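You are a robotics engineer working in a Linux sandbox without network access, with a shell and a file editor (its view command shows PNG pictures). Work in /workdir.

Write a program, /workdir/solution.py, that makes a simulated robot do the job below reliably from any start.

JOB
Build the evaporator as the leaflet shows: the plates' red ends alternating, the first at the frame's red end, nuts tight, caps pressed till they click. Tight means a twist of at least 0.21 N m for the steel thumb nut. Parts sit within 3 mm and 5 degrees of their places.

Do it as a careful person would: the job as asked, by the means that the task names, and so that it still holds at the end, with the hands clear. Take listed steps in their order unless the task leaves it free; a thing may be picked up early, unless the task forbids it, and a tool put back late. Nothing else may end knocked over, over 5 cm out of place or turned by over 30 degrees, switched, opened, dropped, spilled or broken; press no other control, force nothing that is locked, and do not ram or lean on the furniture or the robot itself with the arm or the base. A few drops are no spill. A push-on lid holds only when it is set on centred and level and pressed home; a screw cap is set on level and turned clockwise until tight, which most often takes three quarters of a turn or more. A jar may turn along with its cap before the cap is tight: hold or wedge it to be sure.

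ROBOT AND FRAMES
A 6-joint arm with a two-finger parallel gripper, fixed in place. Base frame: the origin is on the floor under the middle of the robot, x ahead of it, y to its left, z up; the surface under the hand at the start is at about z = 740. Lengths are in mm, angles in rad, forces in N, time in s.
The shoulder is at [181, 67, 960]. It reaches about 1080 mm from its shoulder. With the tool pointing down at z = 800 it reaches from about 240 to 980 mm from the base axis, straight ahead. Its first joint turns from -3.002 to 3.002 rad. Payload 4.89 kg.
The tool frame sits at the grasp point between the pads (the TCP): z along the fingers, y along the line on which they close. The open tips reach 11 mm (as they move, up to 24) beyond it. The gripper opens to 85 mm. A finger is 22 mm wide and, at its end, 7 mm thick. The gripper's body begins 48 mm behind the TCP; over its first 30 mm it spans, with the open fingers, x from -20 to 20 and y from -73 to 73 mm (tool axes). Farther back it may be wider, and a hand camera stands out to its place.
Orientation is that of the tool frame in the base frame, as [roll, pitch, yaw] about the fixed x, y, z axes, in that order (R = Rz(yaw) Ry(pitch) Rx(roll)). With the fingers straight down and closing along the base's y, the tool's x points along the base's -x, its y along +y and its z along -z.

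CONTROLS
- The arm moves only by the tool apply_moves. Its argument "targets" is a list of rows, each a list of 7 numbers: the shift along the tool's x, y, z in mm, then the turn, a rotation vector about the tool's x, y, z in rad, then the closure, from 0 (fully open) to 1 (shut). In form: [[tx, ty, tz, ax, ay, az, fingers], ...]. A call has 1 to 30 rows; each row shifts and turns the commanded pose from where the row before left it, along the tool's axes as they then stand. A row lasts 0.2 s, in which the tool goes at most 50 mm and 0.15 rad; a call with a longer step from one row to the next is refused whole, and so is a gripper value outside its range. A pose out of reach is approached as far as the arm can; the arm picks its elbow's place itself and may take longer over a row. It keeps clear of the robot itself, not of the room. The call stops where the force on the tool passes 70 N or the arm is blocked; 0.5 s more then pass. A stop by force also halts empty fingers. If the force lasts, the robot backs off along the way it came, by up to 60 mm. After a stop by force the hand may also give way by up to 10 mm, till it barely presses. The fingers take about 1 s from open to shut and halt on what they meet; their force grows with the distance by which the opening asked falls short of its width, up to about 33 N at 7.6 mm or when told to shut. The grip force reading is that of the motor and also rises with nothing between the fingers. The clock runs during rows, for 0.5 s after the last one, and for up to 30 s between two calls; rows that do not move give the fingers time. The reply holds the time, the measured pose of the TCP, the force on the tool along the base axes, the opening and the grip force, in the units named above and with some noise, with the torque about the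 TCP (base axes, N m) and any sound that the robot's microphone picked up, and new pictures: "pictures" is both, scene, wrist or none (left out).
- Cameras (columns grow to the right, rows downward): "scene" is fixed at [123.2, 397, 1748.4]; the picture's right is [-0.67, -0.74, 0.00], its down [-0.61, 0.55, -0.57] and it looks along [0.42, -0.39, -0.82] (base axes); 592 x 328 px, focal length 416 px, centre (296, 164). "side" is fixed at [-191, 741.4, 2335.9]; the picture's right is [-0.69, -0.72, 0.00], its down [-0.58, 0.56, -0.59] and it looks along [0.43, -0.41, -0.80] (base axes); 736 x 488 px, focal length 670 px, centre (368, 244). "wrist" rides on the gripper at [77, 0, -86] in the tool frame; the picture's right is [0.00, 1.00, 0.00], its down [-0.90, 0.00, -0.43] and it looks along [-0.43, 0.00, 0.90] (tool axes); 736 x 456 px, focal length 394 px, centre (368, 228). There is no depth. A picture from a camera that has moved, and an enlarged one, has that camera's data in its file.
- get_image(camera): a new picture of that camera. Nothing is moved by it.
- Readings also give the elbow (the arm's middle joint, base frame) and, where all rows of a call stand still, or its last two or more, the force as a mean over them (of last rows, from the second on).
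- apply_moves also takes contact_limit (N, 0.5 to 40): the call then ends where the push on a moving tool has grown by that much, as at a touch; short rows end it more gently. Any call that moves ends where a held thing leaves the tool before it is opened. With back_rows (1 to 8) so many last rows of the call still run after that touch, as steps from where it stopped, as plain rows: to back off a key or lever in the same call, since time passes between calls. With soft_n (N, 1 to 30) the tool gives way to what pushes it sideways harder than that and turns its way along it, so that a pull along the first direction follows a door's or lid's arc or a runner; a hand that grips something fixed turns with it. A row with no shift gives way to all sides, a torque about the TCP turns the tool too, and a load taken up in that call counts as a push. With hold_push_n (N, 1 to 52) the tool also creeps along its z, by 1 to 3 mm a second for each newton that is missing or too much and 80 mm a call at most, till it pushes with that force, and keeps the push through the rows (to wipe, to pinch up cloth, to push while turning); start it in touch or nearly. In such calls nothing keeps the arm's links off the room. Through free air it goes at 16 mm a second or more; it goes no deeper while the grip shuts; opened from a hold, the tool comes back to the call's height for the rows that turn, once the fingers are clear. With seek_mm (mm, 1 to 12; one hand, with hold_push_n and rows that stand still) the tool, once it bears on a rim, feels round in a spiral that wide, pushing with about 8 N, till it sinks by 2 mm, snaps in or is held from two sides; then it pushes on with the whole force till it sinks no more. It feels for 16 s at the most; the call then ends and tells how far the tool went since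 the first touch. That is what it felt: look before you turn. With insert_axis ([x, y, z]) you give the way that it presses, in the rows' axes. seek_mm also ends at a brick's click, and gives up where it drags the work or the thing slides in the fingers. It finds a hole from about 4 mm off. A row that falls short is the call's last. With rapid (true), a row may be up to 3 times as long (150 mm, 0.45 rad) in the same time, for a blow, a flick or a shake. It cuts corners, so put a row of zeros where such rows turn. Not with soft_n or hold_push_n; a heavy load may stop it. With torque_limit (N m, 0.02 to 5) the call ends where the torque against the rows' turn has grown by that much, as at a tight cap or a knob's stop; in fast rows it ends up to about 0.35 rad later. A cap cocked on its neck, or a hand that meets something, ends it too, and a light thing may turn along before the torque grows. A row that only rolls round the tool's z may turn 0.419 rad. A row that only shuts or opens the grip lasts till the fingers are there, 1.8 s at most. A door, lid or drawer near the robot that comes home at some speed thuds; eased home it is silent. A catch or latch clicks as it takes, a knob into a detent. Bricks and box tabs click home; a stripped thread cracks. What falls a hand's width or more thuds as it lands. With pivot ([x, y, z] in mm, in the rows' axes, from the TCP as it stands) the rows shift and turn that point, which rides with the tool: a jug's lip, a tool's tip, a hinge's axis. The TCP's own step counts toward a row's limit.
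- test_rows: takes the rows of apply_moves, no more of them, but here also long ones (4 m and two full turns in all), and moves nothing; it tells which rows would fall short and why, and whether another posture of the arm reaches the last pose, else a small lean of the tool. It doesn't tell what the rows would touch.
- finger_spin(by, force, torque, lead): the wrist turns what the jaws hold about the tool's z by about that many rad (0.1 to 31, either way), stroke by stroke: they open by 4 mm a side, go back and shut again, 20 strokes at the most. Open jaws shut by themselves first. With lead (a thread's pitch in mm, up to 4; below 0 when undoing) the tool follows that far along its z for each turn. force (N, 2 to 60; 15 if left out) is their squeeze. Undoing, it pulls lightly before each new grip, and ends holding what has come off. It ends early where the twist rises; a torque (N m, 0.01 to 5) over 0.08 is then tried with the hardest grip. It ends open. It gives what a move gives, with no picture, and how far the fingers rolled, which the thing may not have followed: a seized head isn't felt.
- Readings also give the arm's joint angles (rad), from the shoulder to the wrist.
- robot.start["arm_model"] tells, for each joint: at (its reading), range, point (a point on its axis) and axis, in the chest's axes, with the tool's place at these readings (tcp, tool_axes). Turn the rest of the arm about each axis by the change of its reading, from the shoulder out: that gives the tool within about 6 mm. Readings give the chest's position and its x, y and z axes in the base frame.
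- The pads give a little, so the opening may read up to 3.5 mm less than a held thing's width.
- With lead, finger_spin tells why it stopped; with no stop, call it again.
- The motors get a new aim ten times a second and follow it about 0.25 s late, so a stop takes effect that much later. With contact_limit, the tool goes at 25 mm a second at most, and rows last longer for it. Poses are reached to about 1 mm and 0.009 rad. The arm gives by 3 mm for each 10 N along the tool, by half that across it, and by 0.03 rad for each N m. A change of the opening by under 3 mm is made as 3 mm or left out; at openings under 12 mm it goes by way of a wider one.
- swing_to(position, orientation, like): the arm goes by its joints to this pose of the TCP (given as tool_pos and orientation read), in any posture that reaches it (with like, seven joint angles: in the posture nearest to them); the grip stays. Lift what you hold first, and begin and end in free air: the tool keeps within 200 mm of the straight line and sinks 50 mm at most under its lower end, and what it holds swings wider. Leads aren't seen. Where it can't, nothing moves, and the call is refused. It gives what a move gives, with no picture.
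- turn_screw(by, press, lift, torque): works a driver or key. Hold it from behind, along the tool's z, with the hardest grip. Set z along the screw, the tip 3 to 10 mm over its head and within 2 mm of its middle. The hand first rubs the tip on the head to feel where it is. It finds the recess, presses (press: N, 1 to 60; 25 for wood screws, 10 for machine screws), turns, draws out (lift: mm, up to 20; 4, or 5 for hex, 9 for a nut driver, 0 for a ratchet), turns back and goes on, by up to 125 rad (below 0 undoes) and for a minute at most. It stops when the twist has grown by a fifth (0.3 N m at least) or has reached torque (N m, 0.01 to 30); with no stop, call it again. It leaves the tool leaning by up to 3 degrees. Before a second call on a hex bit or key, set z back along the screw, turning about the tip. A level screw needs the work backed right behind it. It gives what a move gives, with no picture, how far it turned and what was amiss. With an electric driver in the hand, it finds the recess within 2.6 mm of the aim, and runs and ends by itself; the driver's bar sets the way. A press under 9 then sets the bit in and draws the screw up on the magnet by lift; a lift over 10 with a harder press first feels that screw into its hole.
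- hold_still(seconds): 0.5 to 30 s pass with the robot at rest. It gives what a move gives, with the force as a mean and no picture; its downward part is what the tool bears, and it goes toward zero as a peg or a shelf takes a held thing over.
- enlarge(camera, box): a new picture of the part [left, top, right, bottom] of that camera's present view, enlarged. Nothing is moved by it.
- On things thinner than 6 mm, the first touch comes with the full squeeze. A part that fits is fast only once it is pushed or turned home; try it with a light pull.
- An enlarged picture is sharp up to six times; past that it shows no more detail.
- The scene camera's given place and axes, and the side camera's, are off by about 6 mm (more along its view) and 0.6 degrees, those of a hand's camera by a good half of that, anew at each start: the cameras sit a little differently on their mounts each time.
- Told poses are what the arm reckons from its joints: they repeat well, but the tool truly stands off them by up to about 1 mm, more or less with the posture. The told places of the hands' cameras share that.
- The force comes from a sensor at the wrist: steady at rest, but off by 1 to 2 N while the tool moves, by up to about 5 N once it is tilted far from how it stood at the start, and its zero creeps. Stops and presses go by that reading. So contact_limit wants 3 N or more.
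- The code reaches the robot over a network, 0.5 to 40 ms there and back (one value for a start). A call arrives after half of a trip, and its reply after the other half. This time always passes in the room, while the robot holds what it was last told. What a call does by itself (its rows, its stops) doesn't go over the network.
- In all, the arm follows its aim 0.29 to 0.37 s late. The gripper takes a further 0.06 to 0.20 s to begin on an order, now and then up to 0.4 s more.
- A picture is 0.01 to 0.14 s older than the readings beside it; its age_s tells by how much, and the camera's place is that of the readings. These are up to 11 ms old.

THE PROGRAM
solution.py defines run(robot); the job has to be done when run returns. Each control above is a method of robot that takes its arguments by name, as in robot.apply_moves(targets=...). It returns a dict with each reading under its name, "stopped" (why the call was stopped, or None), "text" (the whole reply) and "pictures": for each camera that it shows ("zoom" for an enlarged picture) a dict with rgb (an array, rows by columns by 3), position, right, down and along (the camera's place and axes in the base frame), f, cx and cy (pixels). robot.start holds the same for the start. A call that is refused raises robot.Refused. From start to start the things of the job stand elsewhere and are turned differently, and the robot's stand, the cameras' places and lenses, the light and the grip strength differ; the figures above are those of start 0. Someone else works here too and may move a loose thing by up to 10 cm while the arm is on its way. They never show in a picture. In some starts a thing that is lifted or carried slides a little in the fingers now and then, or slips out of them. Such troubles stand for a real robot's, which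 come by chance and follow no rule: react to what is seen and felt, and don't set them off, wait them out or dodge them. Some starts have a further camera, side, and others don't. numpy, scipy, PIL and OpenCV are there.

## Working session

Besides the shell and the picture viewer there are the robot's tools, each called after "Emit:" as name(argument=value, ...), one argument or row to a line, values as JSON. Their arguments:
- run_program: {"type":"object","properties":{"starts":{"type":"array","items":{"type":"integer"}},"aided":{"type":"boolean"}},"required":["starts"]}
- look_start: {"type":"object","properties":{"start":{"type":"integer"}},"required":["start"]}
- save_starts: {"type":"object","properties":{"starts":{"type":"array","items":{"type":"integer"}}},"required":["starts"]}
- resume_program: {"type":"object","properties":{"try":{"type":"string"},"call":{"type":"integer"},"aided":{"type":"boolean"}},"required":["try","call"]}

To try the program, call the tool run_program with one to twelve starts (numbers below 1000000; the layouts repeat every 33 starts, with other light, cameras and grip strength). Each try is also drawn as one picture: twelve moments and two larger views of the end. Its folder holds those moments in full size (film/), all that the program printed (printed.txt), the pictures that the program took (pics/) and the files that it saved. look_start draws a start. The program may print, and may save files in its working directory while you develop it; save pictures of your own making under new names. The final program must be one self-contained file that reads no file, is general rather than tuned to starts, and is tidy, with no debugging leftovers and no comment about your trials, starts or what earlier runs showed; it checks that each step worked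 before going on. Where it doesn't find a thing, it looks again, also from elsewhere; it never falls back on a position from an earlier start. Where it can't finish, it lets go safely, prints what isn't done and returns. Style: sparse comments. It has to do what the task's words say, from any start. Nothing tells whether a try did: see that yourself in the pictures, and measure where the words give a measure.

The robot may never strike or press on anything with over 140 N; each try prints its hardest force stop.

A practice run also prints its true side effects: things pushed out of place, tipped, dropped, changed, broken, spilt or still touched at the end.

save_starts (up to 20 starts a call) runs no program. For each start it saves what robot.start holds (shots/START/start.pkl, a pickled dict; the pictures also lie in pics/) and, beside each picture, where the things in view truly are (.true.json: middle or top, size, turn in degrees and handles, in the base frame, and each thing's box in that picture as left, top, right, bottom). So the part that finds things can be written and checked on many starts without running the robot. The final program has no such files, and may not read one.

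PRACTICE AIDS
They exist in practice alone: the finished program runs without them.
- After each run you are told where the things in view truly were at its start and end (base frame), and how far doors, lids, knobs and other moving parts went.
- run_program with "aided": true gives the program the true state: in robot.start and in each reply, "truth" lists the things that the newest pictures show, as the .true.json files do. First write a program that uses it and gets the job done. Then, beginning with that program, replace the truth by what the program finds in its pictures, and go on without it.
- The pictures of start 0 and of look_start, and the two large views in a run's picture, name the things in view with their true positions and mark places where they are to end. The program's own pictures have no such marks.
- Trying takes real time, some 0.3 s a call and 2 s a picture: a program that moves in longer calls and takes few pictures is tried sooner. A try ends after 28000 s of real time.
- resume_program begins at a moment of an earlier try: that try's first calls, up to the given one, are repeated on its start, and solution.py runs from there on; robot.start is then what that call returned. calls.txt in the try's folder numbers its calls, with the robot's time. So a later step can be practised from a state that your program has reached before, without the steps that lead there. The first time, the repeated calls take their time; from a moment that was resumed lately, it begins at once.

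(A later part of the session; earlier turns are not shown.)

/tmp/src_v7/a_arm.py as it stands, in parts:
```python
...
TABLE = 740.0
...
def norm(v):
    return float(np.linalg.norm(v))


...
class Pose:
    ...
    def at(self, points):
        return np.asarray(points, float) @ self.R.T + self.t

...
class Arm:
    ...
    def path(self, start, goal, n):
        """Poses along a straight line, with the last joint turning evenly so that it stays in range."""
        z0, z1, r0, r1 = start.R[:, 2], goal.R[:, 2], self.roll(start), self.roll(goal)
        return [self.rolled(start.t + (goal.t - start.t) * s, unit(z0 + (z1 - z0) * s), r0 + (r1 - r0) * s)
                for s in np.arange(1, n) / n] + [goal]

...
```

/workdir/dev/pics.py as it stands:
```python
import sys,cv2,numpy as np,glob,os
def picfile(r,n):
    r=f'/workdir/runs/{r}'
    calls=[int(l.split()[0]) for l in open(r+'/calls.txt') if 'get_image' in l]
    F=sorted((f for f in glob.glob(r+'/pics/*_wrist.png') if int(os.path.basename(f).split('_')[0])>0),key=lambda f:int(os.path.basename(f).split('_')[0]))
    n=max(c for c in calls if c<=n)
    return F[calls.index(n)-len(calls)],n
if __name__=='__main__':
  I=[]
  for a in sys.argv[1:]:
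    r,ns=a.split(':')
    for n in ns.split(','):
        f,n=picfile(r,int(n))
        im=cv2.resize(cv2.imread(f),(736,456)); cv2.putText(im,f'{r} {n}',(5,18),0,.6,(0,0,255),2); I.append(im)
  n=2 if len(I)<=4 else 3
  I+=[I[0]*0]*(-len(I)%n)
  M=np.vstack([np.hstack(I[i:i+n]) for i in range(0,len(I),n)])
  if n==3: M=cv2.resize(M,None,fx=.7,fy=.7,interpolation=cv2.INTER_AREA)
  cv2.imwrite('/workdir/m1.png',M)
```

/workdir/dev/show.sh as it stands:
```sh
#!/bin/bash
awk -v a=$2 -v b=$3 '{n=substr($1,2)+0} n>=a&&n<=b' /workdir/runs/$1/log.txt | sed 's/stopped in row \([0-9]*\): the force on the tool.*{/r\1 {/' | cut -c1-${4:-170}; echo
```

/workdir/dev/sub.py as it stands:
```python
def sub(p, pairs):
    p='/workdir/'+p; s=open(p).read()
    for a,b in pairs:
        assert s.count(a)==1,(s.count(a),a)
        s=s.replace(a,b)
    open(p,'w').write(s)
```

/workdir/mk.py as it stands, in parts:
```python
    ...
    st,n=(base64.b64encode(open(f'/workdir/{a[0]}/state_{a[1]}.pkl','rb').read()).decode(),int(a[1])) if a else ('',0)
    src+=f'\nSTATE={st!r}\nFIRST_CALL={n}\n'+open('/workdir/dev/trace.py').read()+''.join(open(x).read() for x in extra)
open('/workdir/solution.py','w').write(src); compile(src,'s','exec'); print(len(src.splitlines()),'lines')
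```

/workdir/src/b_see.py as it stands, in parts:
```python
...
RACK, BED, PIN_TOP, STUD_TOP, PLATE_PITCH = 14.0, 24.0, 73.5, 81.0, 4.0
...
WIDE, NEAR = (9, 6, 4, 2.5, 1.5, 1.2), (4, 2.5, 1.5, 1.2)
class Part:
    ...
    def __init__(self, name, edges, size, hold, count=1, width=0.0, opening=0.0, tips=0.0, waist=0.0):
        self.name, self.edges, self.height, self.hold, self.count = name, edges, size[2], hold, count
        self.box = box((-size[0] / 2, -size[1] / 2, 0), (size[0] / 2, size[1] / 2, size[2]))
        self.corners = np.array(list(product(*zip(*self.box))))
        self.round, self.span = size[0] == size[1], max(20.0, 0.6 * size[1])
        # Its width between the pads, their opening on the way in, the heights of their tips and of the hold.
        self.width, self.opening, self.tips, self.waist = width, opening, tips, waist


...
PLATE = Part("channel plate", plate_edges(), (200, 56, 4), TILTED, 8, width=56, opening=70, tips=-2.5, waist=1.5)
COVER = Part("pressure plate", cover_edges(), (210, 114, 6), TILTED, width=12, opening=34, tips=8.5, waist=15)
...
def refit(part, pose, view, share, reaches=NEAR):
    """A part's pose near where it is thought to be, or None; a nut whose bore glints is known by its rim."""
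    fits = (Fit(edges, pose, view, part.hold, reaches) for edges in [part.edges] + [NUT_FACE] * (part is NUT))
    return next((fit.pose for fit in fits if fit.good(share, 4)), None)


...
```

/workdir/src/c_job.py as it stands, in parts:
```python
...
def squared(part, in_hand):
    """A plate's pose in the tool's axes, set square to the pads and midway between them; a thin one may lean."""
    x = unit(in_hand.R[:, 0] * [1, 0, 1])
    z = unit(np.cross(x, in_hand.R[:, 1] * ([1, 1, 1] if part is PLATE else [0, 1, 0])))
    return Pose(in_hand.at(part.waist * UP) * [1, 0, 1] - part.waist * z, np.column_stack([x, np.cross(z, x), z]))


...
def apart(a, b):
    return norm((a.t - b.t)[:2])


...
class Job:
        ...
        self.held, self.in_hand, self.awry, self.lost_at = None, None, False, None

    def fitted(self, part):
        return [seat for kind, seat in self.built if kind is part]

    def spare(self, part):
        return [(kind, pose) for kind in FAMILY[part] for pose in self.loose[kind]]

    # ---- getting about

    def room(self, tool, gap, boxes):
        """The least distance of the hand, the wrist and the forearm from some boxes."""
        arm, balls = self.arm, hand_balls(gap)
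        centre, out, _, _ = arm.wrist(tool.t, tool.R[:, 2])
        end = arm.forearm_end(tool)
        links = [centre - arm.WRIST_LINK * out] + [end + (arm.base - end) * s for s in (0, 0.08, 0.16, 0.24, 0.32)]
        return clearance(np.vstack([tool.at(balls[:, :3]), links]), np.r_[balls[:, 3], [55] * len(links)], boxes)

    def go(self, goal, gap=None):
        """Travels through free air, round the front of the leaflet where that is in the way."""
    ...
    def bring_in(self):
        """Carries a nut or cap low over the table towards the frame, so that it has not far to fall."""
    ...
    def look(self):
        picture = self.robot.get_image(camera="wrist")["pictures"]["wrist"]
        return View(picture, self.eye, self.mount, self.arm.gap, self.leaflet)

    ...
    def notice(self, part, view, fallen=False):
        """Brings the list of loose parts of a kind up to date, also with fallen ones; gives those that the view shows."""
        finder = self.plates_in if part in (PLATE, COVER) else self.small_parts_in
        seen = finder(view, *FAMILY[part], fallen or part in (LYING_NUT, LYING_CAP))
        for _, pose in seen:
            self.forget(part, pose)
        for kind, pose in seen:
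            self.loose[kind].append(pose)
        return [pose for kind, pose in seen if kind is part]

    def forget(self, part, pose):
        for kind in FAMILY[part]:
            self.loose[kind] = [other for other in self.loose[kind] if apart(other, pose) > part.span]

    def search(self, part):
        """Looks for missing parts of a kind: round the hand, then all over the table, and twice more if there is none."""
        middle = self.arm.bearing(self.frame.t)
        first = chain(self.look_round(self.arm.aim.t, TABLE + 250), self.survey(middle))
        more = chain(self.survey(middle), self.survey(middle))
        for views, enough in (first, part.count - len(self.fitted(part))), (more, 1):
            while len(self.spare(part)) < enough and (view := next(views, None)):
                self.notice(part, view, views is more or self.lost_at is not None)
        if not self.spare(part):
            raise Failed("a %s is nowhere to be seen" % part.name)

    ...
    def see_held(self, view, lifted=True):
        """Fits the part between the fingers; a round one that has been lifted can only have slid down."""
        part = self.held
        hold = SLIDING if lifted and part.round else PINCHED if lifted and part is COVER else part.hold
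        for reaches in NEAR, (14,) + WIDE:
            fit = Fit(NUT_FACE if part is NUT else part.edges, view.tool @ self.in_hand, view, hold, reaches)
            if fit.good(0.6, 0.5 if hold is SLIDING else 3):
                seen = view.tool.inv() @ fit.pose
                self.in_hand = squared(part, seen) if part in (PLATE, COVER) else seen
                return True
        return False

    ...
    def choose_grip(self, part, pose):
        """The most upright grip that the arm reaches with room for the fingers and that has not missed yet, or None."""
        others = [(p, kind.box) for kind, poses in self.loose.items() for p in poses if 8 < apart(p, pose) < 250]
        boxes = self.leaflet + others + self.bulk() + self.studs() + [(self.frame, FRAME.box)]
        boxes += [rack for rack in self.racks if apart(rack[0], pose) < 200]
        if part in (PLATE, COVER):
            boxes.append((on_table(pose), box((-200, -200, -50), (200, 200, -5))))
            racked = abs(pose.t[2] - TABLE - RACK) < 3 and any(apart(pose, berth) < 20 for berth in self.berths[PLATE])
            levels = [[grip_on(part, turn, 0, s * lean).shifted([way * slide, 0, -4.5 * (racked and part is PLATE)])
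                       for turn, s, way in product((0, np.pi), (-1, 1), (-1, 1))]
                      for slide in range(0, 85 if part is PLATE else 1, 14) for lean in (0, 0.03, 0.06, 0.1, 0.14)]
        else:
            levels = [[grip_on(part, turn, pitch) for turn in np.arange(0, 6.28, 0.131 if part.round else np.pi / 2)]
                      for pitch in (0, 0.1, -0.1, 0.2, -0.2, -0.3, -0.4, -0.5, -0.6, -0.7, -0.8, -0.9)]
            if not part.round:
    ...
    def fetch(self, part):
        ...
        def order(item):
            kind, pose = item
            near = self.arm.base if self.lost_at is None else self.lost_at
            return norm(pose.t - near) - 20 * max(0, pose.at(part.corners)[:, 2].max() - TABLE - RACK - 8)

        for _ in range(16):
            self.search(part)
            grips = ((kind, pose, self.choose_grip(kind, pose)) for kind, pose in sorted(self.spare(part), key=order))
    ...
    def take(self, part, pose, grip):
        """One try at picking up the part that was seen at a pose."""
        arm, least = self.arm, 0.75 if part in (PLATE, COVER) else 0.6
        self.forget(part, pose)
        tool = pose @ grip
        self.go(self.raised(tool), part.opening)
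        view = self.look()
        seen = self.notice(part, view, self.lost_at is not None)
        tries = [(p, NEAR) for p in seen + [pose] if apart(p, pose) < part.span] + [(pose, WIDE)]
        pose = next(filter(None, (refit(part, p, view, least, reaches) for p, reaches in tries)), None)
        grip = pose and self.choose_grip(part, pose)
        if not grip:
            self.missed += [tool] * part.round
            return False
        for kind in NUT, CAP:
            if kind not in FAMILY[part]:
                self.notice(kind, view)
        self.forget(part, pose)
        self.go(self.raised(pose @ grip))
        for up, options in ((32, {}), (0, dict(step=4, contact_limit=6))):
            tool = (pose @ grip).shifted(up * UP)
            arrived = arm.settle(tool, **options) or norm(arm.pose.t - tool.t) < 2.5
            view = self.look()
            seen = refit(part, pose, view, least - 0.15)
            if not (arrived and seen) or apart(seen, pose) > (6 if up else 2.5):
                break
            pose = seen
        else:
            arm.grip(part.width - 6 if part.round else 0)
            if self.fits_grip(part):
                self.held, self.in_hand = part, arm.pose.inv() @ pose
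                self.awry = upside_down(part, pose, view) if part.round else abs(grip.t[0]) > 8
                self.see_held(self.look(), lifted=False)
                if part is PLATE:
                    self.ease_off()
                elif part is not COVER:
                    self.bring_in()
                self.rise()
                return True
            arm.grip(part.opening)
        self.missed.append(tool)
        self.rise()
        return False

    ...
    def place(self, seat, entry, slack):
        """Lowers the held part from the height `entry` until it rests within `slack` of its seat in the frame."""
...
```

View /workdir/m1.png

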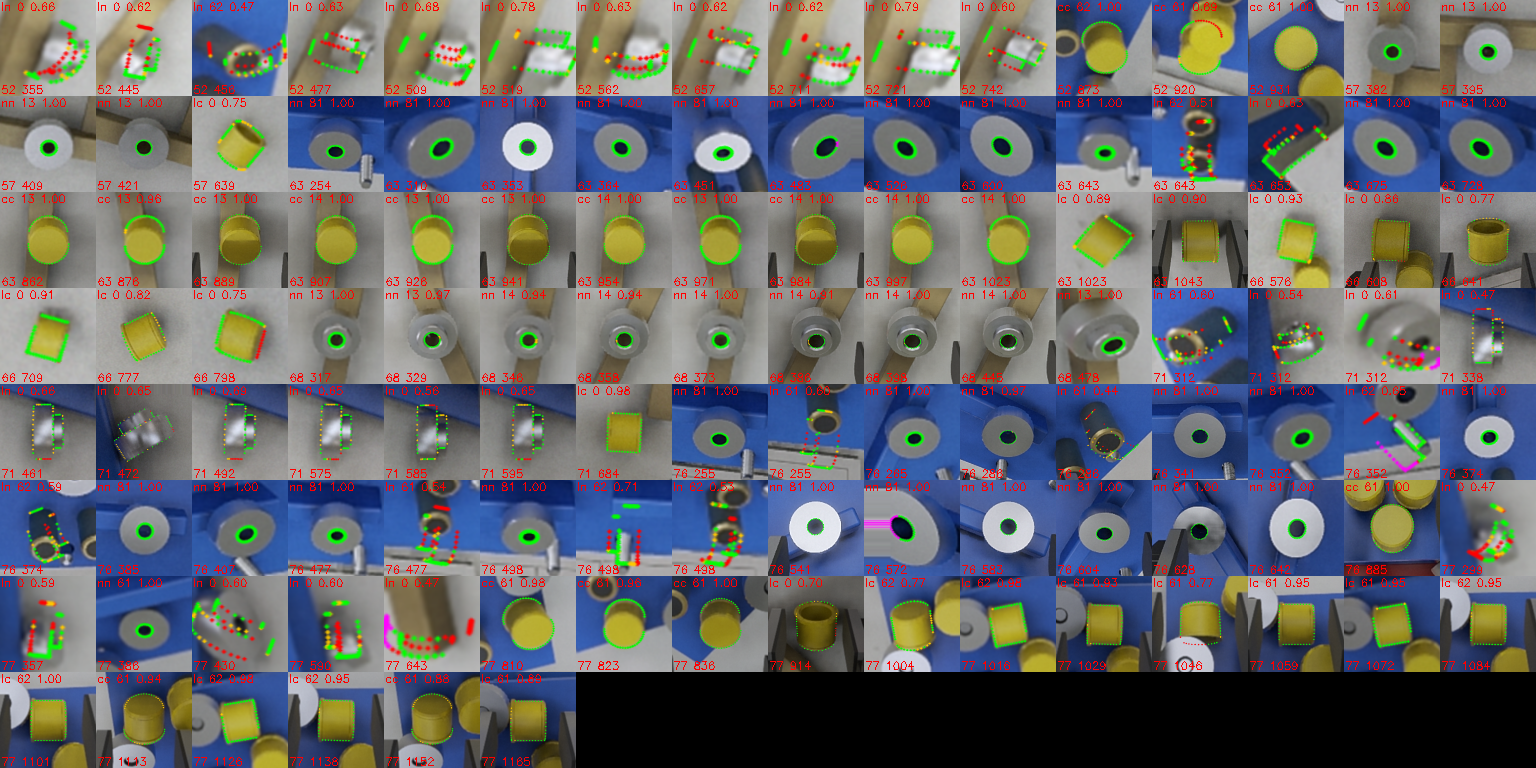

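```bash
cd /workdir && cat > /tmp/e7.py <<'EOF'
import sys,re; sys.path.insert(0,'/workdir/dev')
from sub import sub
sub('src/b_see.py',[('''        self.round, self.span = size[0] == size[1], max(20.0, 0.6 * size[1])
''','''        self.small, self.round, self.span = size[0] < 50, size[0] == size[1], max(20.0, 0.6 * size[1])
''')])
sub('src/c_job.py',[
('''    # ---- getting about
''','''    def doubts(self, pose):
        """How often the hand has come away empty from a place."""
        return sum(apart(pose, old) < 25 for old in self.missed)

    # ---- getting about
'''),
('''        finder = self.plates_in if part in (PLATE, COVER) else self.small_parts_in
''','''        finder = self.small_parts_in if part.small else self.plates_in
'''),
('''            while len(self.spare(part)) < enough and (view := next(views, None)):
''','''            while sum(self.doubts(pose) < 3 for _, pose in self.spare(part)) < enough and (view := next(views, None)):
'''),
('''                self.in_hand = squared(part, seen) if part in (PLATE, COVER) else seen
''','''                self.in_hand = seen if part.small else squared(part, seen)
'''),
('''        if part in (PLATE, COVER):
            boxes.append(''','''        if not part.small:
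            boxes.append('''),
('''            kind, pose = item
            near = self.arm.base if self.lost_at is None else self.lost_at
            return norm(pose.t - near) - 20 * max(0, pose.at(part.corners)[:, 2].max() - TABLE - RACK - 8)

        for _ in range(16):
''','''            pose, near = item[1], self.arm.base if self.lost_at is None else self.lost_at
            raised = max(0, pose.at(part.corners)[:, 2].max() - TABLE - RACK - 8)
            return part.small and self.doubts(pose) // 2, norm(pose.t - near) - 20 * raised

        for _ in range(20):
'''),
('''        """One try at picking up the part that was seen at a pose."""
        arm, least = self.arm, 0.75 if part in (PLATE, COVER) else 0.6
        self.forget(part, pose)
        tool = pose @ grip
        self.go(self.raised(tool), part.opening)
        view = self.look()
        seen = self.notice(part, view, self.lost_at is not None)
        tries = [(p, NEAR) for p in seen + [pose] if apart(p, pose) < part.span] + [(pose, WIDE)]
        pose = next(filter(None, (refit(part, p, view, least, reaches) for p, reaches in tries)), None)
        grip = pose and self.choose_grip(part, pose)
        if not grip:
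            self.missed += [tool] * part.round
            return False
''','''        """One try at picking up the part that was seen at a pose. A small one that keeps looking like a lying
        one from afar but not from near by leans on something, and is gripped where it seemed to be."""
        arm, least, lying = self.arm, 0.6 if part.small else 0.75, part.small and not part.round
        rough = pose if lying and self.doubts(pose) >= 3 and pose.t[2] < TABLE + 1 else None
        self.forget(part, pose)
        tool = pose @ grip
        self.go(self.raised(tool), part.opening)
        view = self.look()
        seen = self.notice(part, view, self.lost_at is not None or part.small and self.doubts(pose) > 0)
        tries = [(p, NEAR) for p in seen + [pose] if apart(p, pose) < part.span] + [(pose, WIDE)]
        pose = next(filter(None, (refit(part, p, view, least, reaches) for p, reaches in tries)), rough)
        grip = pose and self.choose_grip(part, pose)
        if not grip:
            self.missed += [tool] * part.small
            return False
'''),
('''            seen = refit(part, pose, view, least - 0.15)
            if not (arrived and seen) or apart(seen, pose) > (6 if up else 2.5):
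''','''            seen = refit(part, pose, view, least - 0.15) or rough and pose
            if not (arrived and seen) or apart(seen, pose) > (6 if up or lying else 2.5):
'''),
('''                elif part is not COVER:
                    self.bring_in()''','''                elif part.small:
                    self.bring_in()'''),
])
EOF
python /tmp/e7.py && python mk.py && cat mk.py && ls runs/035_start52/state* runs/035_start71/state* runs/035_start76/state* runs/035_start63/state* runs/035_start57/state*
```

```text
1586 lines
import sys,glob,base64
src=''.join(open(f).read() for f in sorted(glob.glob('/workdir/src/*.py')))
a=sys.argv[1:]
extra=[x for x in a if x.endswith('.py')]; a=[x for x in a if not x.endswith('.py')]
if a!=['final']:
    st,n=(base64.b64encode(open(f'/workdir/{a[0]}/state_{a[1]}.pkl','rb').read()).decode(),int(a[1])) if a else ('',0)
    src+=f'\nSTATE={st!r}\nFIRST_CALL={n}\n'+open('/workdir/dev/trace.py').read()+''.join(open(x).read() for x in extra)
open('/workdir/solution.py','w').write(src); compile(src,'s','exec'); print(len(src.splitlines()),'lines')
runs/035_start52/state_0.pkl
runs/035_start52/state_1054.pkl
runs/035_start52/state_121.pkl
runs/035_start52/state_142.pkl
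runs/035_start52/state_162.pkl
runs/035_start52/state_186.pkl
runs/035_start52/state_209.pkl
runs/035_start52/state_233.pkl
runs/035_start52/state_252.pkl
runs/035_start52/state_31.pkl
runs/035_start52/state_342.pkl
runs/035_start52/state_390.pkl
runs/035_start52/state_54.pkl
runs/035_start52/state_77.pkl
runs/035_start52/state_846.pkl
runs/035_start52/state_902.pkl
runs/035_start52/state_96.pkl
runs/035_start52/state_986.pkl
runs/035_start57/state_0.pkl
runs/035_start57/state_119.pkl
runs/035_start57/state_143.pkl
runs/035_start57/state_166.pkl
runs/035_start57/state_187.pkl
runs/035_start57/state_213.pkl
runs/035_start57/state_236.pkl
runs/035_start57/state_255.pkl
runs/035_start57/state_31.pkl
runs/035_start57/state_344.pkl
runs/035_start57/state_477.pkl
runs/035_start57/state_51.pkl
runs/035_start57/state_526.pkl
runs/035_start57/state_552.pkl
runs/035_start57/state_594.pkl
runs/035_start57/state_619.pkl
runs/035_start57/state_71.pkl
runs/035_start57/state_94.pkl
runs/035_start63/state_0.pkl
runs/035_start63/state_1008.pkl
runs/035_start63/state_1138.pkl
runs/035_start63/state_117.pkl
runs/035_start63/state_139.pkl
runs/035_start63/state_159.pkl
runs/035_start63/state_186.pkl
runs/035_start63/state_211.pkl
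runs/035_start63/state_232.pkl
runs/035_start63/state_295.pkl
runs/035_start63/state_31.pkl
runs/035_start63/state_347.pkl
runs/035_start63/state_445.pkl
runs/035_start63/state_51.pkl
runs/035_start63/state_71.pkl
runs/035_start63/state_768.pkl
runs/035_start63/state_839.pkl
runs/035_start63/state_97.pkl
runs/035_start71/state_0.pkl
runs/035_start71/state_119.pkl
runs/035_start71/state_142.pkl
runs/035_start71/state_166.pkl
runs/035_start71/state_188.pkl
runs/035_start71/state_209.pkl
runs/035_start71/state_253.pkl
runs/035_start71/state_276.pkl
runs/035_start71/state_31.pkl
runs/035_start71/state_359.pkl
runs/035_start71/state_411.pkl
runs/035_start71/state_50.pkl
runs/035_start71/state_569.pkl
runs/035_start71/state_603.pkl
runs/035_start71/state_628.pkl
runs/035_start71/state_651.pkl
runs/035_start71/state_74.pkl
runs/035_start71/state_743.pkl
runs/035_start76/state_0.pkl
runs/035_start76/state_118.pkl
runs/035_start76/state_140.pkl
runs/035_start76/state_160.pkl
runs/035_start76/state_184.pkl
runs/035_start76/state_203.pkl
runs/035_start76/state_236.pkl
runs/035_start76/state_31.pkl
runs/035_start76/state_415.pkl
runs/035_start76/state_52.pkl
runs/035_start76/state_606.pkl
runs/035_start76/state_715.pkl
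runs/035_start76/state_74.pkl
runs/035_start76/state_754.pkl
runs/035_start76/state_798.pkl
runs/035_start76/state_848.pkl
runs/035_start76/state_910.pkl
runs/035_start76/state_94.pkl
```

```bash
cd /workdir && cat dev/x7.py dev/x8.py; python mk.py runs/035_start52 390 dev/x7.py
```

```text
LAST_STEP = unpack(Job.__new__(Job), pickle.loads(base64.b64decode(STATE))) + 1

FIRST_CALL = 849
@hook(Job, 'fetch')
def _(s, f, part):
    if not getattr(s, 'once', 0):
        s.once = 1; s.lost_at = s.arm.aim.t; s.loose[CAP] = []
    f()
1588 lines
```

Emit:
resume_program(
  try="runs/035_start52",
  call=390,
)

```text
start 52: the program ran to its end; ended at 1261 s after 341 calls; force stops 0; side effects: none; picture: runs/036_start52/film.png
truly, at the start (base frame, mm): evaporator frame middle [585.0, -421.0, 780.0], turned 41.0 degrees; channel plate middle [595.0, -97.0, 756.0], turned -130.0 degrees; channel plate middle [214.0, -482.0, 756.0], turned -130.0 degrees; channel plate middle [657.0, -152.0, 756.0], turned -131.0 degrees; channel plate middle [279.0, -534.0, 756.0], turned -131.0 degrees; channel plate middle [720.0, -206.0, 756.0], turned -130.0 degrees; channel plate middle [343.0, -587.0, 756.0], turned -130.0 degrees; channel plate middle [782.0, -261.0, 756.0], turned -131.0 degrees; channel plate middle [408.0, -639.0, 756.0], turned -131.0 degrees; blue pressure plate middle [435.0, -291.0, 756.0], turned -131.0 degrees; steel thumb nut middle [754.0, 75.0, 748.0], turned 174.0 degrees; steel thumb nut middle [778.0, -26.0, 748.0], turned -81.0 degrees; steel thumb nut middle [878.0, -116.0, 748.0], turned -27.0 degrees; steel thumb nut middle [938.0, -162.0, 748.0], turned 160.0 degrees; yellow port cap middle [155.0, -714.0, 749.0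], turned 124.0 degrees; yellow port cap middle [198.0, -644.0, 749.0], turned -9.0 degrees
truly, at the end (base frame, mm): evaporator frame middle [585.0, -422.0, 780.0], turned 41.0 degrees; channel plate middle [584.0, -422.0, 770.0], turned -139.0 degrees; channel plate middle [584.0, -423.0, 766.0], turned 41.0 degrees; channel plate middle [584.0, -422.0, 778.0], turned -138.0 degrees; channel plate middle [584.0, -422.0, 774.0], turned 42.0 degrees; channel plate middle [584.0, -422.0, 786.0], turned -139.0 degrees; channel plate middle [584.0, -422.0, 782.0], turned 41.0 degrees; channel plate middle [585.0, -422.0, 794.0], turned -138.0 degrees; channel plate middle [584.0, -422.0, 790.0], turned 41.0 degrees; blue pressure plate middle [584.0, -422.0, 812.0], turned -138.0 degrees; steel thumb nut middle [590.0, -478.0, 816.0], turned 118.0 degrees; steel thumb nut middle [529.0, -409.0, 810.0], turned 142.0 degrees; steel thumb nut middle [579.0, -365.0, 816.0], turned -55.0 degrees; steel thumb nut middle [640.0, -434.0, 816.0], turned 118.0 degrees; yellow port cap middle [155.0, -714.0, 749.0], turned 124.0 degrees; yellow port cap middle [198.0, -644.0, 749.0], turned -9.0 degrees
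The evaporator is built.
731 search nut@390+44 miss nut@436 search nut@436+26 miss lying@464 search nut@464+34 miss lying@500 search nut@500+38 miss lying@540 search nut@540+24 miss lying@566 search nut@566+65 slip lying@649 search nut@652+2 miss nut@663 search nut@663+2 miss lying@667
```

```bash
cd /workdir && dev/show.sh 036_start52 390 735 230 | grep -v "stroke\|frame\|over" | head -40; python dev/pics.py 036_start52:436,464,633,645,660,667
```

```text
[390 0.0s] STEP nut 4
[419 696.4s]    ! {} [-11.8, -630.7, 1059.8] F [0.2, 0.3, 0.1] gap 85.1  {'out of reach, approached as far as the arm can': "row 3 (row 3: the arm would meet the robot's body; short by 11.0 mm and 0.017 rad)"}
[434 730.3s] SEARCHED nut 44 [('nut', '[ 790.7 -216.6  740. ] y0.0 tilt0.0')]
[434 730.3s]  take nut [ 790.7 -216.6  740. ] y0.0 tilt0.0
[436 736.7s]  take -> False share 0.15 n 9 firm 3 z 740.0 gap 46.5 lean 0.60 roll 0.12
[462 778.5s] SEARCHED nut 26 [('lying nut', '[ 721.6 -123.6  740. ] y43.6 tilt0.0')]
[462 778.5s]  take lying nut [ 721.6 -123.6  740. ] y43.6 tilt0.0
[464 785.1s]  take -> False share 0.21 n 14 firm 4 z 740.0 gap 35.6 lean 0.20 roll -1.06
[472 806.7s]    ! {} [-26.2, -657.2, 1059.7] F [0.0, 0.4, -0.2] gap 84.8  {'out of reach, approached as far as the arm can': "row 22 (row 22: the arm would meet the robot's body; short by 25.0 mm and 0.017 rad)"}
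[498 838.1s] SEARCHED nut 34 [('lying nut', '[ 714.2 -117.4  740. ] y49.2 tilt0.0')]
[498 838.1s]  take lying nut [ 714.2 -117.4  740. ] y49.2 tilt0.0
[500 843.3s]  take -> False share 0.24 n 16 firm 7 z 740.0 gap 34.7 lean 0.90 roll 0.16
[529 889.1s]    ! {} [-11.9, -630.4, 1060.0] F [-0.6, 0.6, 0.4] gap 84.8  {'out of reach, approached as far as the arm can': "row 3 (row 3: the arm would meet the robot's body; short by 11.0 mm and 0.017 rad)"}
[538 907.5s] SEARCHED nut 38 [('lying nut', '[ 717.5 -125.2  740. ] y-132.3 tilt0.0')]
[538 907.5s]  take lying nut [ 717.5 -125.2  740. ] y-132.3 tilt0.0
[540 911.9s]  take -> False share 0.32 n 22 firm 5 z 740.0 gap 35.6 lean 0.30 roll 0.30
[564 950.6s] SEARCHED nut 24 [('lying nut', '[ 634.6 -361.5  802. ] y-126.0 tilt0.0')]
[564 950.6s]  take lying nut [ 634.6 -361.5  802. ] y-126.0 tilt0.0
[566 955.8s]  take -> False share 0.24 n 16 firm 6 z 802.0 gap 35.3 lean 0.01 roll -0.13
[574 975.9s]    ! {} [-33.9, -665.7, 1059.7] F [0.0, 0.3, -0.1] gap 85.1  {'out of reach, approached as far as the arm can': "row 18 (row 18: the arm would meet the robot's body; short by 14.0 mm and 0.017 rad)"}
[631 1084.2s] SEARCHED nut 65 [('lying nut', '[ 715.6 -119.6  740. ] y44.6 tilt0.0')]
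[631 1084.2s]  take lying nut [ 715.6 -119.6  740. ] y44.6 tilt0.0
[648 1115.4s]    held False share 0.32 n 16 firm 7 z 740.0 moved [0.0, 0.0, 0.0] [0. 0. 0.] gap 28.8
[649 1117.4s] SLIPPED lying nut gap 0.0 [ 659.3 -236.8  802.1]
[652 1121.5s] PUT ASIDE at [ 659.6 -236.3  870.4]
[654 1126.4s] SEARCHED nut 2 [('nut', '[ 697.8 -183.4  740. ] y0.0 tilt0.0')]
[654 1126.4s]  take nut [ 697.8 -183.4  740. ] y0.0 tilt0.0
[661 1139.0s]    ! {'contact_limit': 6} [697.2, -183.6, 768.6] F [-0.3, 0.3, 0.1] gap 46.5 r10 {}
[663 1141.0s]  take -> False share 1.00 n 32 firm 11 z 740.0 gap 46.5 lean 0.01 roll 0.04
[665 1142.5s] SEARCHED nut 2 [('nut', '[ 697.5 -183.6  740. ] y-0.0 tilt0.0'), ('lying nut', '[ 654.3 -413.6  802. ] y-47.7 tilt0.0')]
[665 1142.5s]  take lying nut [ 654.3 -413.6  802. ] y-47.7 tilt0.0
[667 1149.6s]  take -> False share 0.12 n 8 firm 3 z 802.0 gap 35.3 lean 0.90 roll 1.17
[667 1149.6s]  take nut [ 697.7 -183.5  740. ] y-0.0 tilt0.0
[676 1165.8s]    held True share 0.77 n 27 firm 9 z 740.2 moved [0.17, 0.18, -0.0] [-0.  0. -0.] gap 27.7
[678 1169.3s]  take -> True share 0.77 n 27 firm 9 z 740.2 gap 27.7 lean 0.00 roll -0.46
[680 1171.4s]    held True share 0.97 n 34 firm 11 z 850.0 moved [0.02, 0.01, -0.07] [0. 0. 0.] gap 27.7
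[680 1171.4s]    post share 1.00 n 22 firm 10 z 740.0 off [-0.31, 0.07, 0.0]
[684 1177.6s]    ! {'contact_limit': 5} [529.4, -409.0, 833.9] F [-0.5, 1.7, 0.2] gap 27.2 r6 {}
[731 1261.4s] END
```

View /workdir/m1.png

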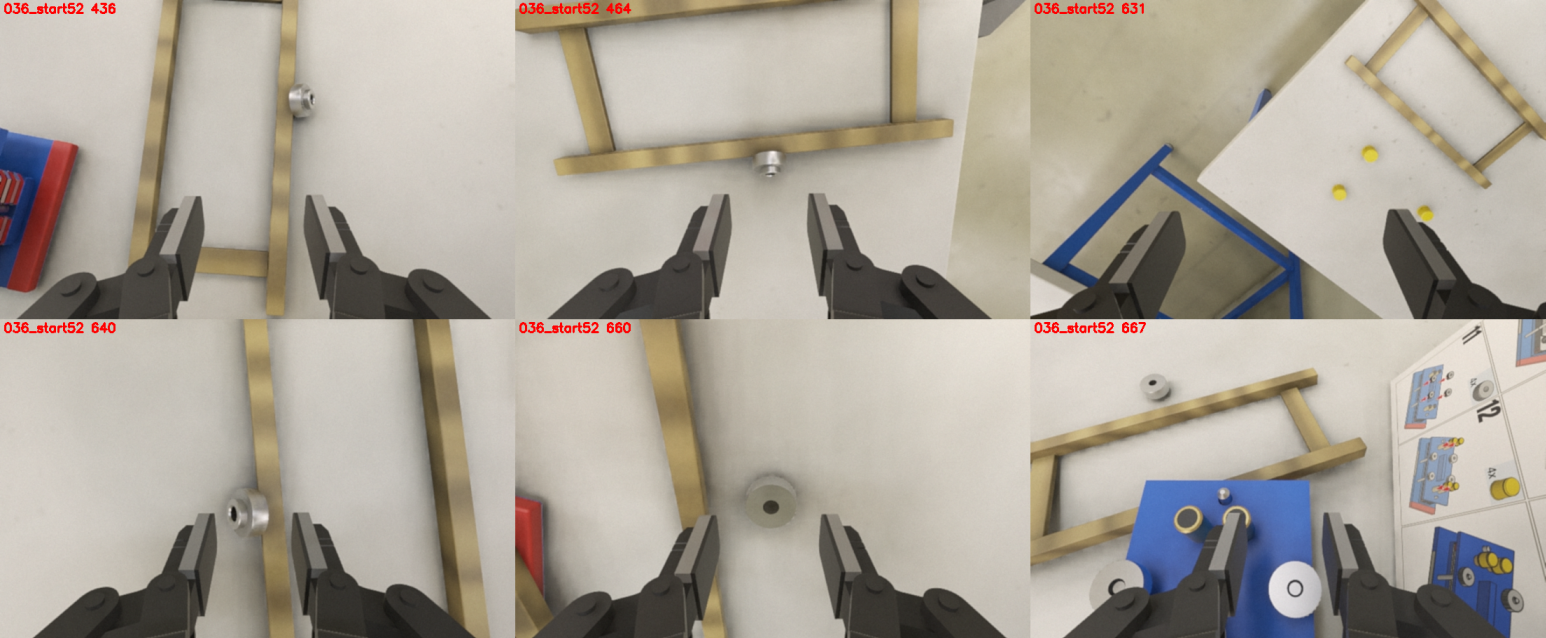

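```bash
cd /workdir && python mk.py dev/x9.py
```

```text
1613 lines
```

Emit:
run_program(
  starts=[76,77,71,68,57,63],
)

```text
start 76: the program ran to its end; ended at 1830 s after 1074 calls; force stops 0; side effects: none; picture: runs/037_start76/film.png
truly, at the start (base frame, mm): evaporator frame middle [600.0, -439.0, 780.0], turned -133.0 degrees; channel plate middle [639.0, -124.0, 756.0], turned -124.0 degrees; channel plate middle [239.0, -492.0, 756.0], turned -135.0 degrees; channel plate middle [706.0, -173.0, 756.0], turned -125.0 degrees; channel plate middle [299.0, -550.0, 756.0], turned -136.0 degrees; channel plate middle [773.0, -222.0, 756.0], turned -124.0 degrees; channel plate middle [359.0, -608.0, 756.0], turned -135.0 degrees; channel plate middle [841.0, -270.0, 756.0], turned -125.0 degrees; channel plate middle [418.0, -665.0, 756.0], turned -136.0 degrees; blue pressure plate middle [448.0, -263.0, 756.0], turned -135.0 degrees; steel thumb nut middle [715.0, 8.0, 748.0], turned -151.0 degrees; steel thumb nut middle [810.0, 26.0, 748.0], turned 119.0 degrees; steel thumb nut middle [892.0, -29.0, 748.0], turned -172.0 degrees; steel thumb nut middle [1006.0, -123.0, 748.0], turned 107.0 degrees; yellow port cap middle [233.0, -694.0, 749.0], turned -144.0 degrees; yellow port cap middle [124.0, -572.0, 749.0], turned 52.0 degrees
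truly, at the end (base frame, mm): evaporator frame middle [600.0, -439.0, 780.0], turned -133.0 degrees; channel plate middle [601.0, -439.0, 770.0], turned 47.0 degrees; channel plate middle [600.0, -439.0, 766.0], turned -134.0 degrees; channel plate middle [601.0, -439.0, 778.0], turned 47.0 degrees; channel plate middle [601.0, -439.0, 774.0], turned -133.0 degrees; channel plate middle [601.0, -439.0, 786.0], turned 47.0 degrees; channel plate middle [601.0, -439.0, 782.0], turned -133.0 degrees; channel plate middle [600.0, -440.0, 794.0], turned 47.0 degrees; channel plate middle [600.0, -440.0, 790.0], turned -133.0 degrees; blue pressure plate middle [601.0, -440.0, 812.0], turned -133.0 degrees; steel thumb nut middle [589.0, -384.0, 816.0], turned -75.0 degrees; steel thumb nut middle [611.0, -495.0, 816.0], turned 75.0 degrees; steel thumb nut middle [597.0, -419.0, 815.0], turned -142.0 degrees; steel thumb nut middle [544.0, -432.0, 816.0], turned 63.0 degrees; yellow port cap middle [563.0, -499.0, 821.0], turned -97.0 degrees; yellow port cap middle [543.0, -481.0, 821.0], turned 58.0 degrees
The evaporator is built.
1074 | miss nut@242 drop search nut@260+2 standup nut@276 | drop | drop seated False@377 search nut@377+6 miss lying@385 miss lying@387 | miss lying@409 search nut@409+46 miss lying@457 miss lying@459 search nut@459+26 miss lying@487 search nut@487+34 miss lying@523 miss lying@525 search nut@525+48 miss lying@575 miss lying@577 search nut@577+26 miss lying@605 miss lying@607 miss lying@609 search nut@609+65 miss lying@676 search nut@676+63 miss lying@741 miss lying@743 miss lying@745 miss lying@747 miss lying@749 search nut@749+65 miss lying@816 search nut@816+65 miss lying@883 FAILED no nut could be picked up@883 | drop search cap@899+2 |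 drop | drop seated False@979 search cap@979+11 miss cap@992 standup lying cap@1004 | drop

start 77: the program ran to its end; ended at 2029 s after 1247 calls; force stops 0; side effects: none; picture: runs/037_start77/film.png
truly, at the start (base frame, mm): evaporator frame middle [536.0, -534.0, 780.0], turned -122.0 degrees; channel plate middle [576.0, -245.0, 756.0], turned -122.0 degrees; channel plate middle [227.0, -598.0, 756.0], turned -133.0 degrees; channel plate middle [645.0, -291.0, 756.0], turned -123.0 degrees; channel plate middle [289.0, -654.0, 756.0], turned -134.0 degrees; channel plate middle [714.0, -337.0, 756.0], turned -122.0 degrees; channel plate middle [350.0, -710.0, 756.0], turned -133.0 degrees; channel plate middle [784.0, -383.0, 756.0], turned -123.0 degrees; channel plate middle [411.0, -766.0, 756.0], turned -134.0 degrees; blue pressure plate middle [398.0, -423.0, 756.0], turned -146.0 degrees; steel thumb nut middle [799.0, -78.0, 748.0], turned 84.0 degrees; steel thumb nut middle [792.0, -170.0, 748.0], turned 123.0 degrees; steel thumb nut middle [934.0, -303.0, 748.0], turned -104.0 degrees; steel thumb nut middle [999.0, -291.0, 748.0], turned 136.0 degrees; yellow port cap middle [250.0, -859.0, 749.0], turned 67.0 degrees; yellow port cap middle [236.0, -799.0, 749.0], turned -4.0 degrees
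truly, at the end (base frame, mm): evaporator frame middle [536.0, -534.0, 780.0], turned -122.0 degrees; channel plate middle [536.0, -534.0, 766.0], turned -122.0 degrees; channel plate middle [536.0, -534.0, 770.0], turned 58.0 degrees; channel plate middle [537.0, -535.0, 774.0], turned -122.0 degrees; channel plate middle [536.0, -534.0, 778.0], turned 58.0 degrees; channel plate middle [536.0, -534.0, 782.0], turned -122.0 degrees; channel plate middle [536.0, -534.0, 786.0], turned 58.0 degrees; channel plate middle [536.0, -535.0, 790.0], turned -122.0 degrees; channel plate middle [536.0, -535.0, 794.0], turned 58.0 degrees; blue pressure plate middle [537.0, -534.0, 812.0], turned -122.0 degrees; steel thumb nut middle [558.0, -586.0, 816.0], turned 54.0 degrees; steel thumb nut middle [515.0, -482.0, 816.0], turned -76.0 degrees; steel thumb nut middle [593.0, -531.0, 816.0], turned 49.0 degrees; steel thumb nut middle [480.0, -538.0, 816.0], turned -116.0 degrees; yellow port cap middle [562.0, -469.0, 821.0], turned 135.0 degrees; yellow port cap middle [585.0, -483.0, 821.0], turned 157.0 degrees
The evaporator is built.
1247 aims2@104 miss press@233 search press@233+2 | search nut@256+17 slip nut@283 search nut@286+2 slip nut@298 search nut@301+2 drop search nut@322+2 standup nut@335 slip nut@378 seated False@388 search nut@388+2 standup nut@403 seek@461 | drop search nut@477+2 miss lying@481 miss lying@483 standup lying nut@494 standup nut@532 slip nut@576 miss lying@581 search nut@581+25 seek@629 | drop search nut@647+2 miss lying@657 search nut@657+2 miss lying@661 miss lying@668 search nut@668+2 | miss lying@694 search nut@694+13 miss nut@709 search nut@709+65 standup lying nut@784 drop search nut@801+2 standup lying nut@814 standup nut@847 slip nut@849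 search nut@852+2 standup lying nut@870 | drop search cap@935+2 standup lying cap@947 standup cap@978 seek@1032 | drop seated False@1061 search cap@1061+4 miss cap@1072 search cap@1072+4 miss cap@1078 search cap@1078+4 seek@1103 | drop | search cap@1165+2 drop search cap@1181+2 standup cap@1194 seek@1239

start 71: the program ran to its end; ended at 944 s after 659 calls; force stops 0; side effects: none; picture: runs/037_start71/film.png
truly, at the start (base frame, mm): evaporator frame middle [463.0, -546.0, 780.0], turned -127.0 degrees; channel plate middle [511.0, -217.0, 756.0], turned -132.0 degrees; channel plate middle [145.0, -571.0, 756.0], turned -136.0 degrees; channel plate middle [571.0, -274.0, 756.0], turned -133.0 degrees; channel plate middle [203.0, -630.0, 756.0], turned -137.0 degrees; channel plate middle [632.0, -331.0, 756.0], turned -132.0 degrees; channel plate middle [262.0, -689.0, 756.0], turned -136.0 degrees; channel plate middle [692.0, -388.0, 756.0], turned -133.0 degrees; channel plate middle [320.0, -748.0, 756.0], turned -137.0 degrees; blue pressure plate middle [359.0, -395.0, 756.0], turned -135.0 degrees; steel thumb nut middle [638.0, -50.0, 748.0], turned 66.0 degrees; steel thumb nut middle [712.0, -174.0, 748.0], turned 5.0 degrees; steel thumb nut middle [888.0, -247.0, 748.0], turned -96.0 degrees; steel thumb nut middle [866.0, -402.0, 748.0], turned -179.0 degrees; yellow port cap middle [149.0, -763.0, 749.0], turned 153.0 degrees; yellow port cap middle [80.0, -843.0, 749.0], turned -24.0 degrees
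truly, at the end (base frame, mm): evaporator frame middle [463.0, -546.0, 780.0], turned -127.0 degrees; channel plate middle [463.0, -546.0, 766.0], turned -127.0 degrees; channel plate middle [463.0, -545.0, 770.0], turned 53.0 degrees; channel plate middle [464.0, -545.0, 774.0], turned -127.0 degrees; channel plate middle [463.0, -546.0, 778.0], turned 53.0 degrees; channel plate middle [463.0, -546.0, 782.0], turned -127.0 degrees; channel plate middle [463.0, -546.0, 786.0], turned 53.0 degrees; channel plate middle [463.0, -546.0, 790.0], turned -127.0 degrees; channel plate middle [463.0, -546.0, 794.0], turned 53.0 degrees; blue pressure plate middle [463.0, -547.0, 812.0], turned -127.0 degrees; steel thumb nut middle [446.0, -492.0, 816.0], turned 97.0 degrees; steel thumb nut middle [480.0, -600.0, 816.0], turned -100.0 degrees; steel thumb nut middle [406.0, -545.0, 816.0], turned -135.0 degrees; steel thumb nut middle [520.0, -547.0, 816.0], turned 145.0 degrees; yellow port cap middle [411.0, -594.0, 821.0], turned -164.0 degrees; yellow port cap middle [494.0, -484.0, 821.0], turned -9.0 degrees
The evaporator is built.
659 | drop search nut@254+2 | drop seated False@312 search nut@312+2 slip nut@328 seated False@338 search nut@338+2 standup nut@353 | drop | drop | drop | drop | drop search cap@509+2 standup lying cap@524 standup cap@559 | drop search cap@629+2 seek@651

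start 68: the program ran to its end; ended at 4925 s after 2500 calls; force stops 0; side effects: none; picture: runs/037_start68/film.png
truly, at the start (base frame, mm): evaporator frame middle [455.0, -512.0, 780.0], turned 43.0 degrees; channel plate middle [509.0, -219.0, 756.0], turned -134.0 degrees; channel plate middle [155.0, -599.0, 756.0], turned -131.0 degrees; channel plate middle [568.0, -278.0, 756.0], turned -134.0 degrees; channel plate middle [219.0, -652.0, 756.0], turned -132.0 degrees; channel plate middle [626.0, -337.0, 756.0], turned -134.0 degrees; channel plate middle [283.0, -705.0, 756.0], turned -131.0 degrees; channel plate middle [685.0, -395.0, 756.0], turned -134.0 degrees; channel plate middle [347.0, -758.0, 756.0], turned -132.0 degrees; blue pressure plate middle [306.0, -406.0, 756.0], turned -135.0 degrees; steel thumb nut middle [738.0, -135.0, 748.0], turned 167.0 degrees; steel thumb nut middle [721.0, -239.0, 748.0], turned 59.0 degrees; steel thumb nut middle [811.0, -183.0, 748.0], turned 170.0 degrees; steel thumb nut middle [855.0, -366.0, 748.0], turned -107.0 degrees; yellow port cap middle [15.0, -722.0, 749.0], turned -17.0 degrees; yellow port cap middle [83.0, -758.0, 749.0], turned 155.0 degrees
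truly, at the end (base frame, mm): evaporator frame middle [455.0, -511.0, 780.0], turned 43.0 degrees; channel plate middle [456.0, -511.0, 766.0], turned 43.0 degrees; channel plate middle [455.0, -511.0, 774.0], turned 44.0 degrees; channel plate middle [454.0, -511.0, 770.0], turned -136.0 degrees; channel plate middle [455.0, -511.0, 782.0], turned 44.0 degrees; channel plate middle [455.0, -511.0, 778.0], turned -136.0 degrees; channel plate middle [455.0, -511.0, 786.0], turned -136.0 degrees; channel plate middle [455.0, -511.0, 790.0], turned 43.0 degrees; channel plate middle [455.0, -512.0, 794.0], turned -137.0 degrees; blue pressure plate middle [456.0, -511.0, 812.0], turned -137.0 degrees; steel thumb nut middle [462.0, -567.0, 816.0], turned 10.0 degrees; steel thumb nut middle [447.0, -455.0, 816.0], turned 13.0 degrees; steel thumb nut middle [510.0, -522.0, 816.0], turned 80.0 degrees; steel thumb nut middle [418.0, -549.0, 816.0], turned -150.0 degrees; yellow port cap middle [581.0, -618.0, 750.0], turned -126.0 degrees; yellow port cap middle [515.0, -474.0, 821.0], turned -163.0 degrees
solution.py", line 143, in rows
    self.note(self.robot.apply_moves(targets=rows[i:i + 30], **options))
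              ~~~~~~~~~~~~~~~~~~~~~~^^^^^^^^^^^^^^^^^^^^^^^^^^^^^^^^^^^
  File "solution.py", line 1464, in g
    if s.n > 2500: raise TooLong
                   ^^^^^^^^^^^^^
<run_path>.TooLong

2501 slip chann@88 search chann@91+2 slip press@229 search press@232+2 seek@253 | drop search nut@274+2 | miss nut@305 search nut@305+2 drop search nut@320+2 | drop search nut@355+2 slip nut@367 search nut@370+2 standup nut@383 | drop seated False@465 search nut@465+48 miss lying@515 search nut@515+2 miss lying@519 search nut@519+6 miss lying@527 search nut@527+9 miss lying@538 search nut@538+36 miss nut@584 search nut@584+6 miss lying@592 search nut@592+63 miss lying@657 search nut@657+17 miss lying@676 search nut@676+65 miss lying@743 search nut@743+6 miss lying@751 search nut@751+25 miss lying@778 search nut@778+65 miss lying@845 search nut@845+65 miss lying@912 search nut@912+4 miss lying@918 search nut@918+65 miss lying@985 search nut@985+11 search nut@996+65 miss nut@1070 search nut@1070+65 miss nut@1137 search nut@1137+9 miss lying@1148 FAILED no nut could be picked up@1148 | drop search cap@1166+4 | miss lying@1207 search cap@1207+2 miss cap@1211 drop search cap@1230+2 | drop search cap@1273+2 seek@1298 seek@1307 seek@1315 seek@1323 seek@1331 seek@1339 search cap@1355+2 seek@1382 seek@1392 seek@1402 seek@1410 seek@1419 seek@1427 search cap@1446+2 seek@1466 seek@1476 seek@1485 seek@1493 seek@1501 seek@1512 search cap@1526+2 seek@1547 seek@1555 seek@1565 seek@1573 seek@1582 seek@1591 search cap@1606+2 seek@1625 seek@1633 seek@1641 seek@1651 seek@1659 seek@1667 slip none@1672 search cap@1677+2 standup lying cap@1695 standup cap@1736 seek@1786 seek@1794 seek@1803 seek@1811 seek@1822 seek@1832 search cap@1846+2 seek@1872 seek@1882 seek@1895 seek@1903 seek@1913 seek@1921 FAILED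 the cap could not be put in its place@1940 | miss lying@1955 search cap@1955+6 drop search cap@1975+2 seek@2001 seated False@2012 search cap@2012+65 miss lying@2087 search cap@2087+65 miss lying@2163 search cap@2163+65 miss lying@2236 search cap@2236+65 miss lying@2309 search cap@2309+65 miss lying@2382 search cap@2382+65 miss cap@2449 search cap@2449+52

start 57: the program ran to its end; ended at 900 s after 626 calls; force stops 0; side effects: none; picture: runs/037_start57/film.png
truly, at the start (base frame, mm): evaporator frame middle [600.0, -537.0, 780.0], turned -132.0 degrees; channel plate middle [649.0, -205.0, 756.0], turned -122.0 degrees; channel plate middle [272.0, -565.0, 756.0], turned -140.0 degrees; channel plate middle [719.0, -250.0, 756.0], turned -123.0 degrees; channel plate middle [327.0, -627.0, 756.0], turned -141.0 degrees; channel plate middle [788.0, -296.0, 756.0], turned -122.0 degrees; channel plate middle [381.0, -690.0, 756.0], turned -140.0 degrees; channel plate middle [858.0, -341.0, 756.0], turned -123.0 degrees; channel plate middle [436.0, -753.0, 756.0], turned -141.0 degrees; blue pressure plate middle [453.0, -419.0, 756.0], turned -129.0 degrees; steel thumb nut middle [837.0, -116.0, 748.0], turned 140.0 degrees; steel thumb nut middle [897.0, -152.0, 748.0], turned -160.0 degrees; steel thumb nut middle [991.0, -224.0, 748.0], turned -15.0 degrees; steel thumb nut middle [1040.0, -346.0, 748.0], turned -36.0 degrees; yellow port cap middle [209.0, -833.0, 749.0], turned 59.0 degrees; yellow port cap middle [304.0, -852.0, 749.0], turned -159.0 degrees
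truly, at the end (base frame, mm): evaporator frame middle [600.0, -537.0, 780.0], turned -132.0 degrees; channel plate middle [599.0, -537.0, 770.0], turned 48.0 degrees; channel plate middle [600.0, -538.0, 766.0], turned -132.0 degrees; channel plate middle [600.0, -538.0, 778.0], turned 48.0 degrees; channel plate middle [600.0, -538.0, 774.0], turned -132.0 degrees; channel plate middle [601.0, -537.0, 786.0], turned 48.0 degrees; channel plate middle [600.0, -538.0, 782.0], turned -132.0 degrees; channel plate middle [600.0, -538.0, 794.0], turned 48.0 degrees; channel plate middle [600.0, -538.0, 790.0], turned -132.0 degrees; blue pressure plate middle [601.0, -538.0, 812.0], turned -132.0 degrees; steel thumb nut middle [588.0, -482.0, 816.0], turned 113.0 degrees; steel thumb nut middle [612.0, -592.0, 816.0], turned -164.0 degrees; steel thumb nut middle [544.0, -530.0, 816.0], turned -54.0 degrees; steel thumb nut middle [656.0, -544.0, 816.0], turned -54.0 degrees; yellow port cap middle [637.0, -478.0, 821.0], turned 173.0 degrees; yellow port cap middle [564.0, -598.0, 821.0], turned -110.0 degrees
The evaporator is built.
626 aims2@61 aims2@118 | miss nut@252 drop search nut@272+2 | drop seated False@327 search nut@327+2 seek@349 | drop search nut@366+2 seek@386 | drop search nut@403+2 | drop search cap@444+2 | drop search cap@487+2 | drop seated False@534 search cap@534+9 | drop seated False@594 search cap@594+2 seek@618

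start 63: the program ran to its end; ended at 885 s after 604 calls; force stops 0; side effects: none; picture: runs/037_start63/film.png
truly, at the start (base frame, mm): evaporator frame middle [604.0, -524.0, 780.0], turned -137.0 degrees; channel plate middle [630.0, -195.0, 756.0], turned -134.0 degrees; channel plate middle [297.0, -543.0, 756.0], turned -140.0 degrees; channel plate middle [689.0, -254.0, 756.0], turned -135.0 degrees; channel plate middle [352.0, -606.0, 756.0], turned -141.0 degrees; channel plate middle [747.0, -313.0, 756.0], turned -134.0 degrees; channel plate middle [406.0, -668.0, 756.0], turned -140.0 degrees; channel plate middle [805.0, -373.0, 756.0], turned -135.0 degrees; channel plate middle [461.0, -731.0, 756.0], turned -141.0 degrees; blue pressure plate middle [477.0, -381.0, 756.0], turned -134.0 degrees; steel thumb nut middle [721.0, -87.0, 748.0], turned -110.0 degrees; steel thumb nut middle [806.0, -131.0, 748.0], turned -101.0 degrees; steel thumb nut middle [923.0, -295.0, 748.0], turned 82.0 degrees; steel thumb nut middle [1006.0, -391.0, 748.0], turned -144.0 degrees; yellow port cap middle [155.0, -658.0, 749.0], turned -98.0 degrees; yellow port cap middle [208.0, -707.0, 749.0], turned 43.0 degrees
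truly, at the end (base frame, mm): evaporator frame middle [603.0, -524.0, 780.0], turned -137.0 degrees; channel plate middle [604.0, -524.0, 770.0], turned 43.0 degrees; channel plate middle [604.0, -524.0, 766.0], turned -137.0 degrees; channel plate middle [604.0, -525.0, 778.0], turned 43.0 degrees; channel plate middle [603.0, -523.0, 774.0], turned -137.0 degrees; channel plate middle [604.0, -524.0, 786.0], turned 43.0 degrees; channel plate middle [604.0, -524.0, 782.0], turned -137.0 degrees; channel plate middle [603.0, -525.0, 790.0], turned -137.0 degrees; channel plate middle [603.0, -525.0, 794.0], turned 43.0 degrees; blue pressure plate middle [605.0, -524.0, 812.0], turned -137.0 degrees; steel thumb nut middle [596.0, -468.0, 816.0], turned -124.0 degrees; steel thumb nut middle [611.0, -580.0, 816.0], turned -44.0 degrees; steel thumb nut middle [548.0, -513.0, 816.0], turned -26.0 degrees; steel thumb nut middle [659.0, -535.0, 816.0], turned 57.0 degrees; yellow port cap middle [545.0, -561.0, 821.0], turned -73.0 degrees; yellow port cap middle [563.0, -581.0, 821.0], turned 133.0 degrees
The evaporator is built.
604 | drop search nut@266+2 | drop seated False@311 search nut@311+2 standup nut@325 | drop search nut@392+2 seek@412 | drop search nut@430+2 | drop | drop search cap@491+2 | drop | drop seated False@570 search cap@570+6
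```

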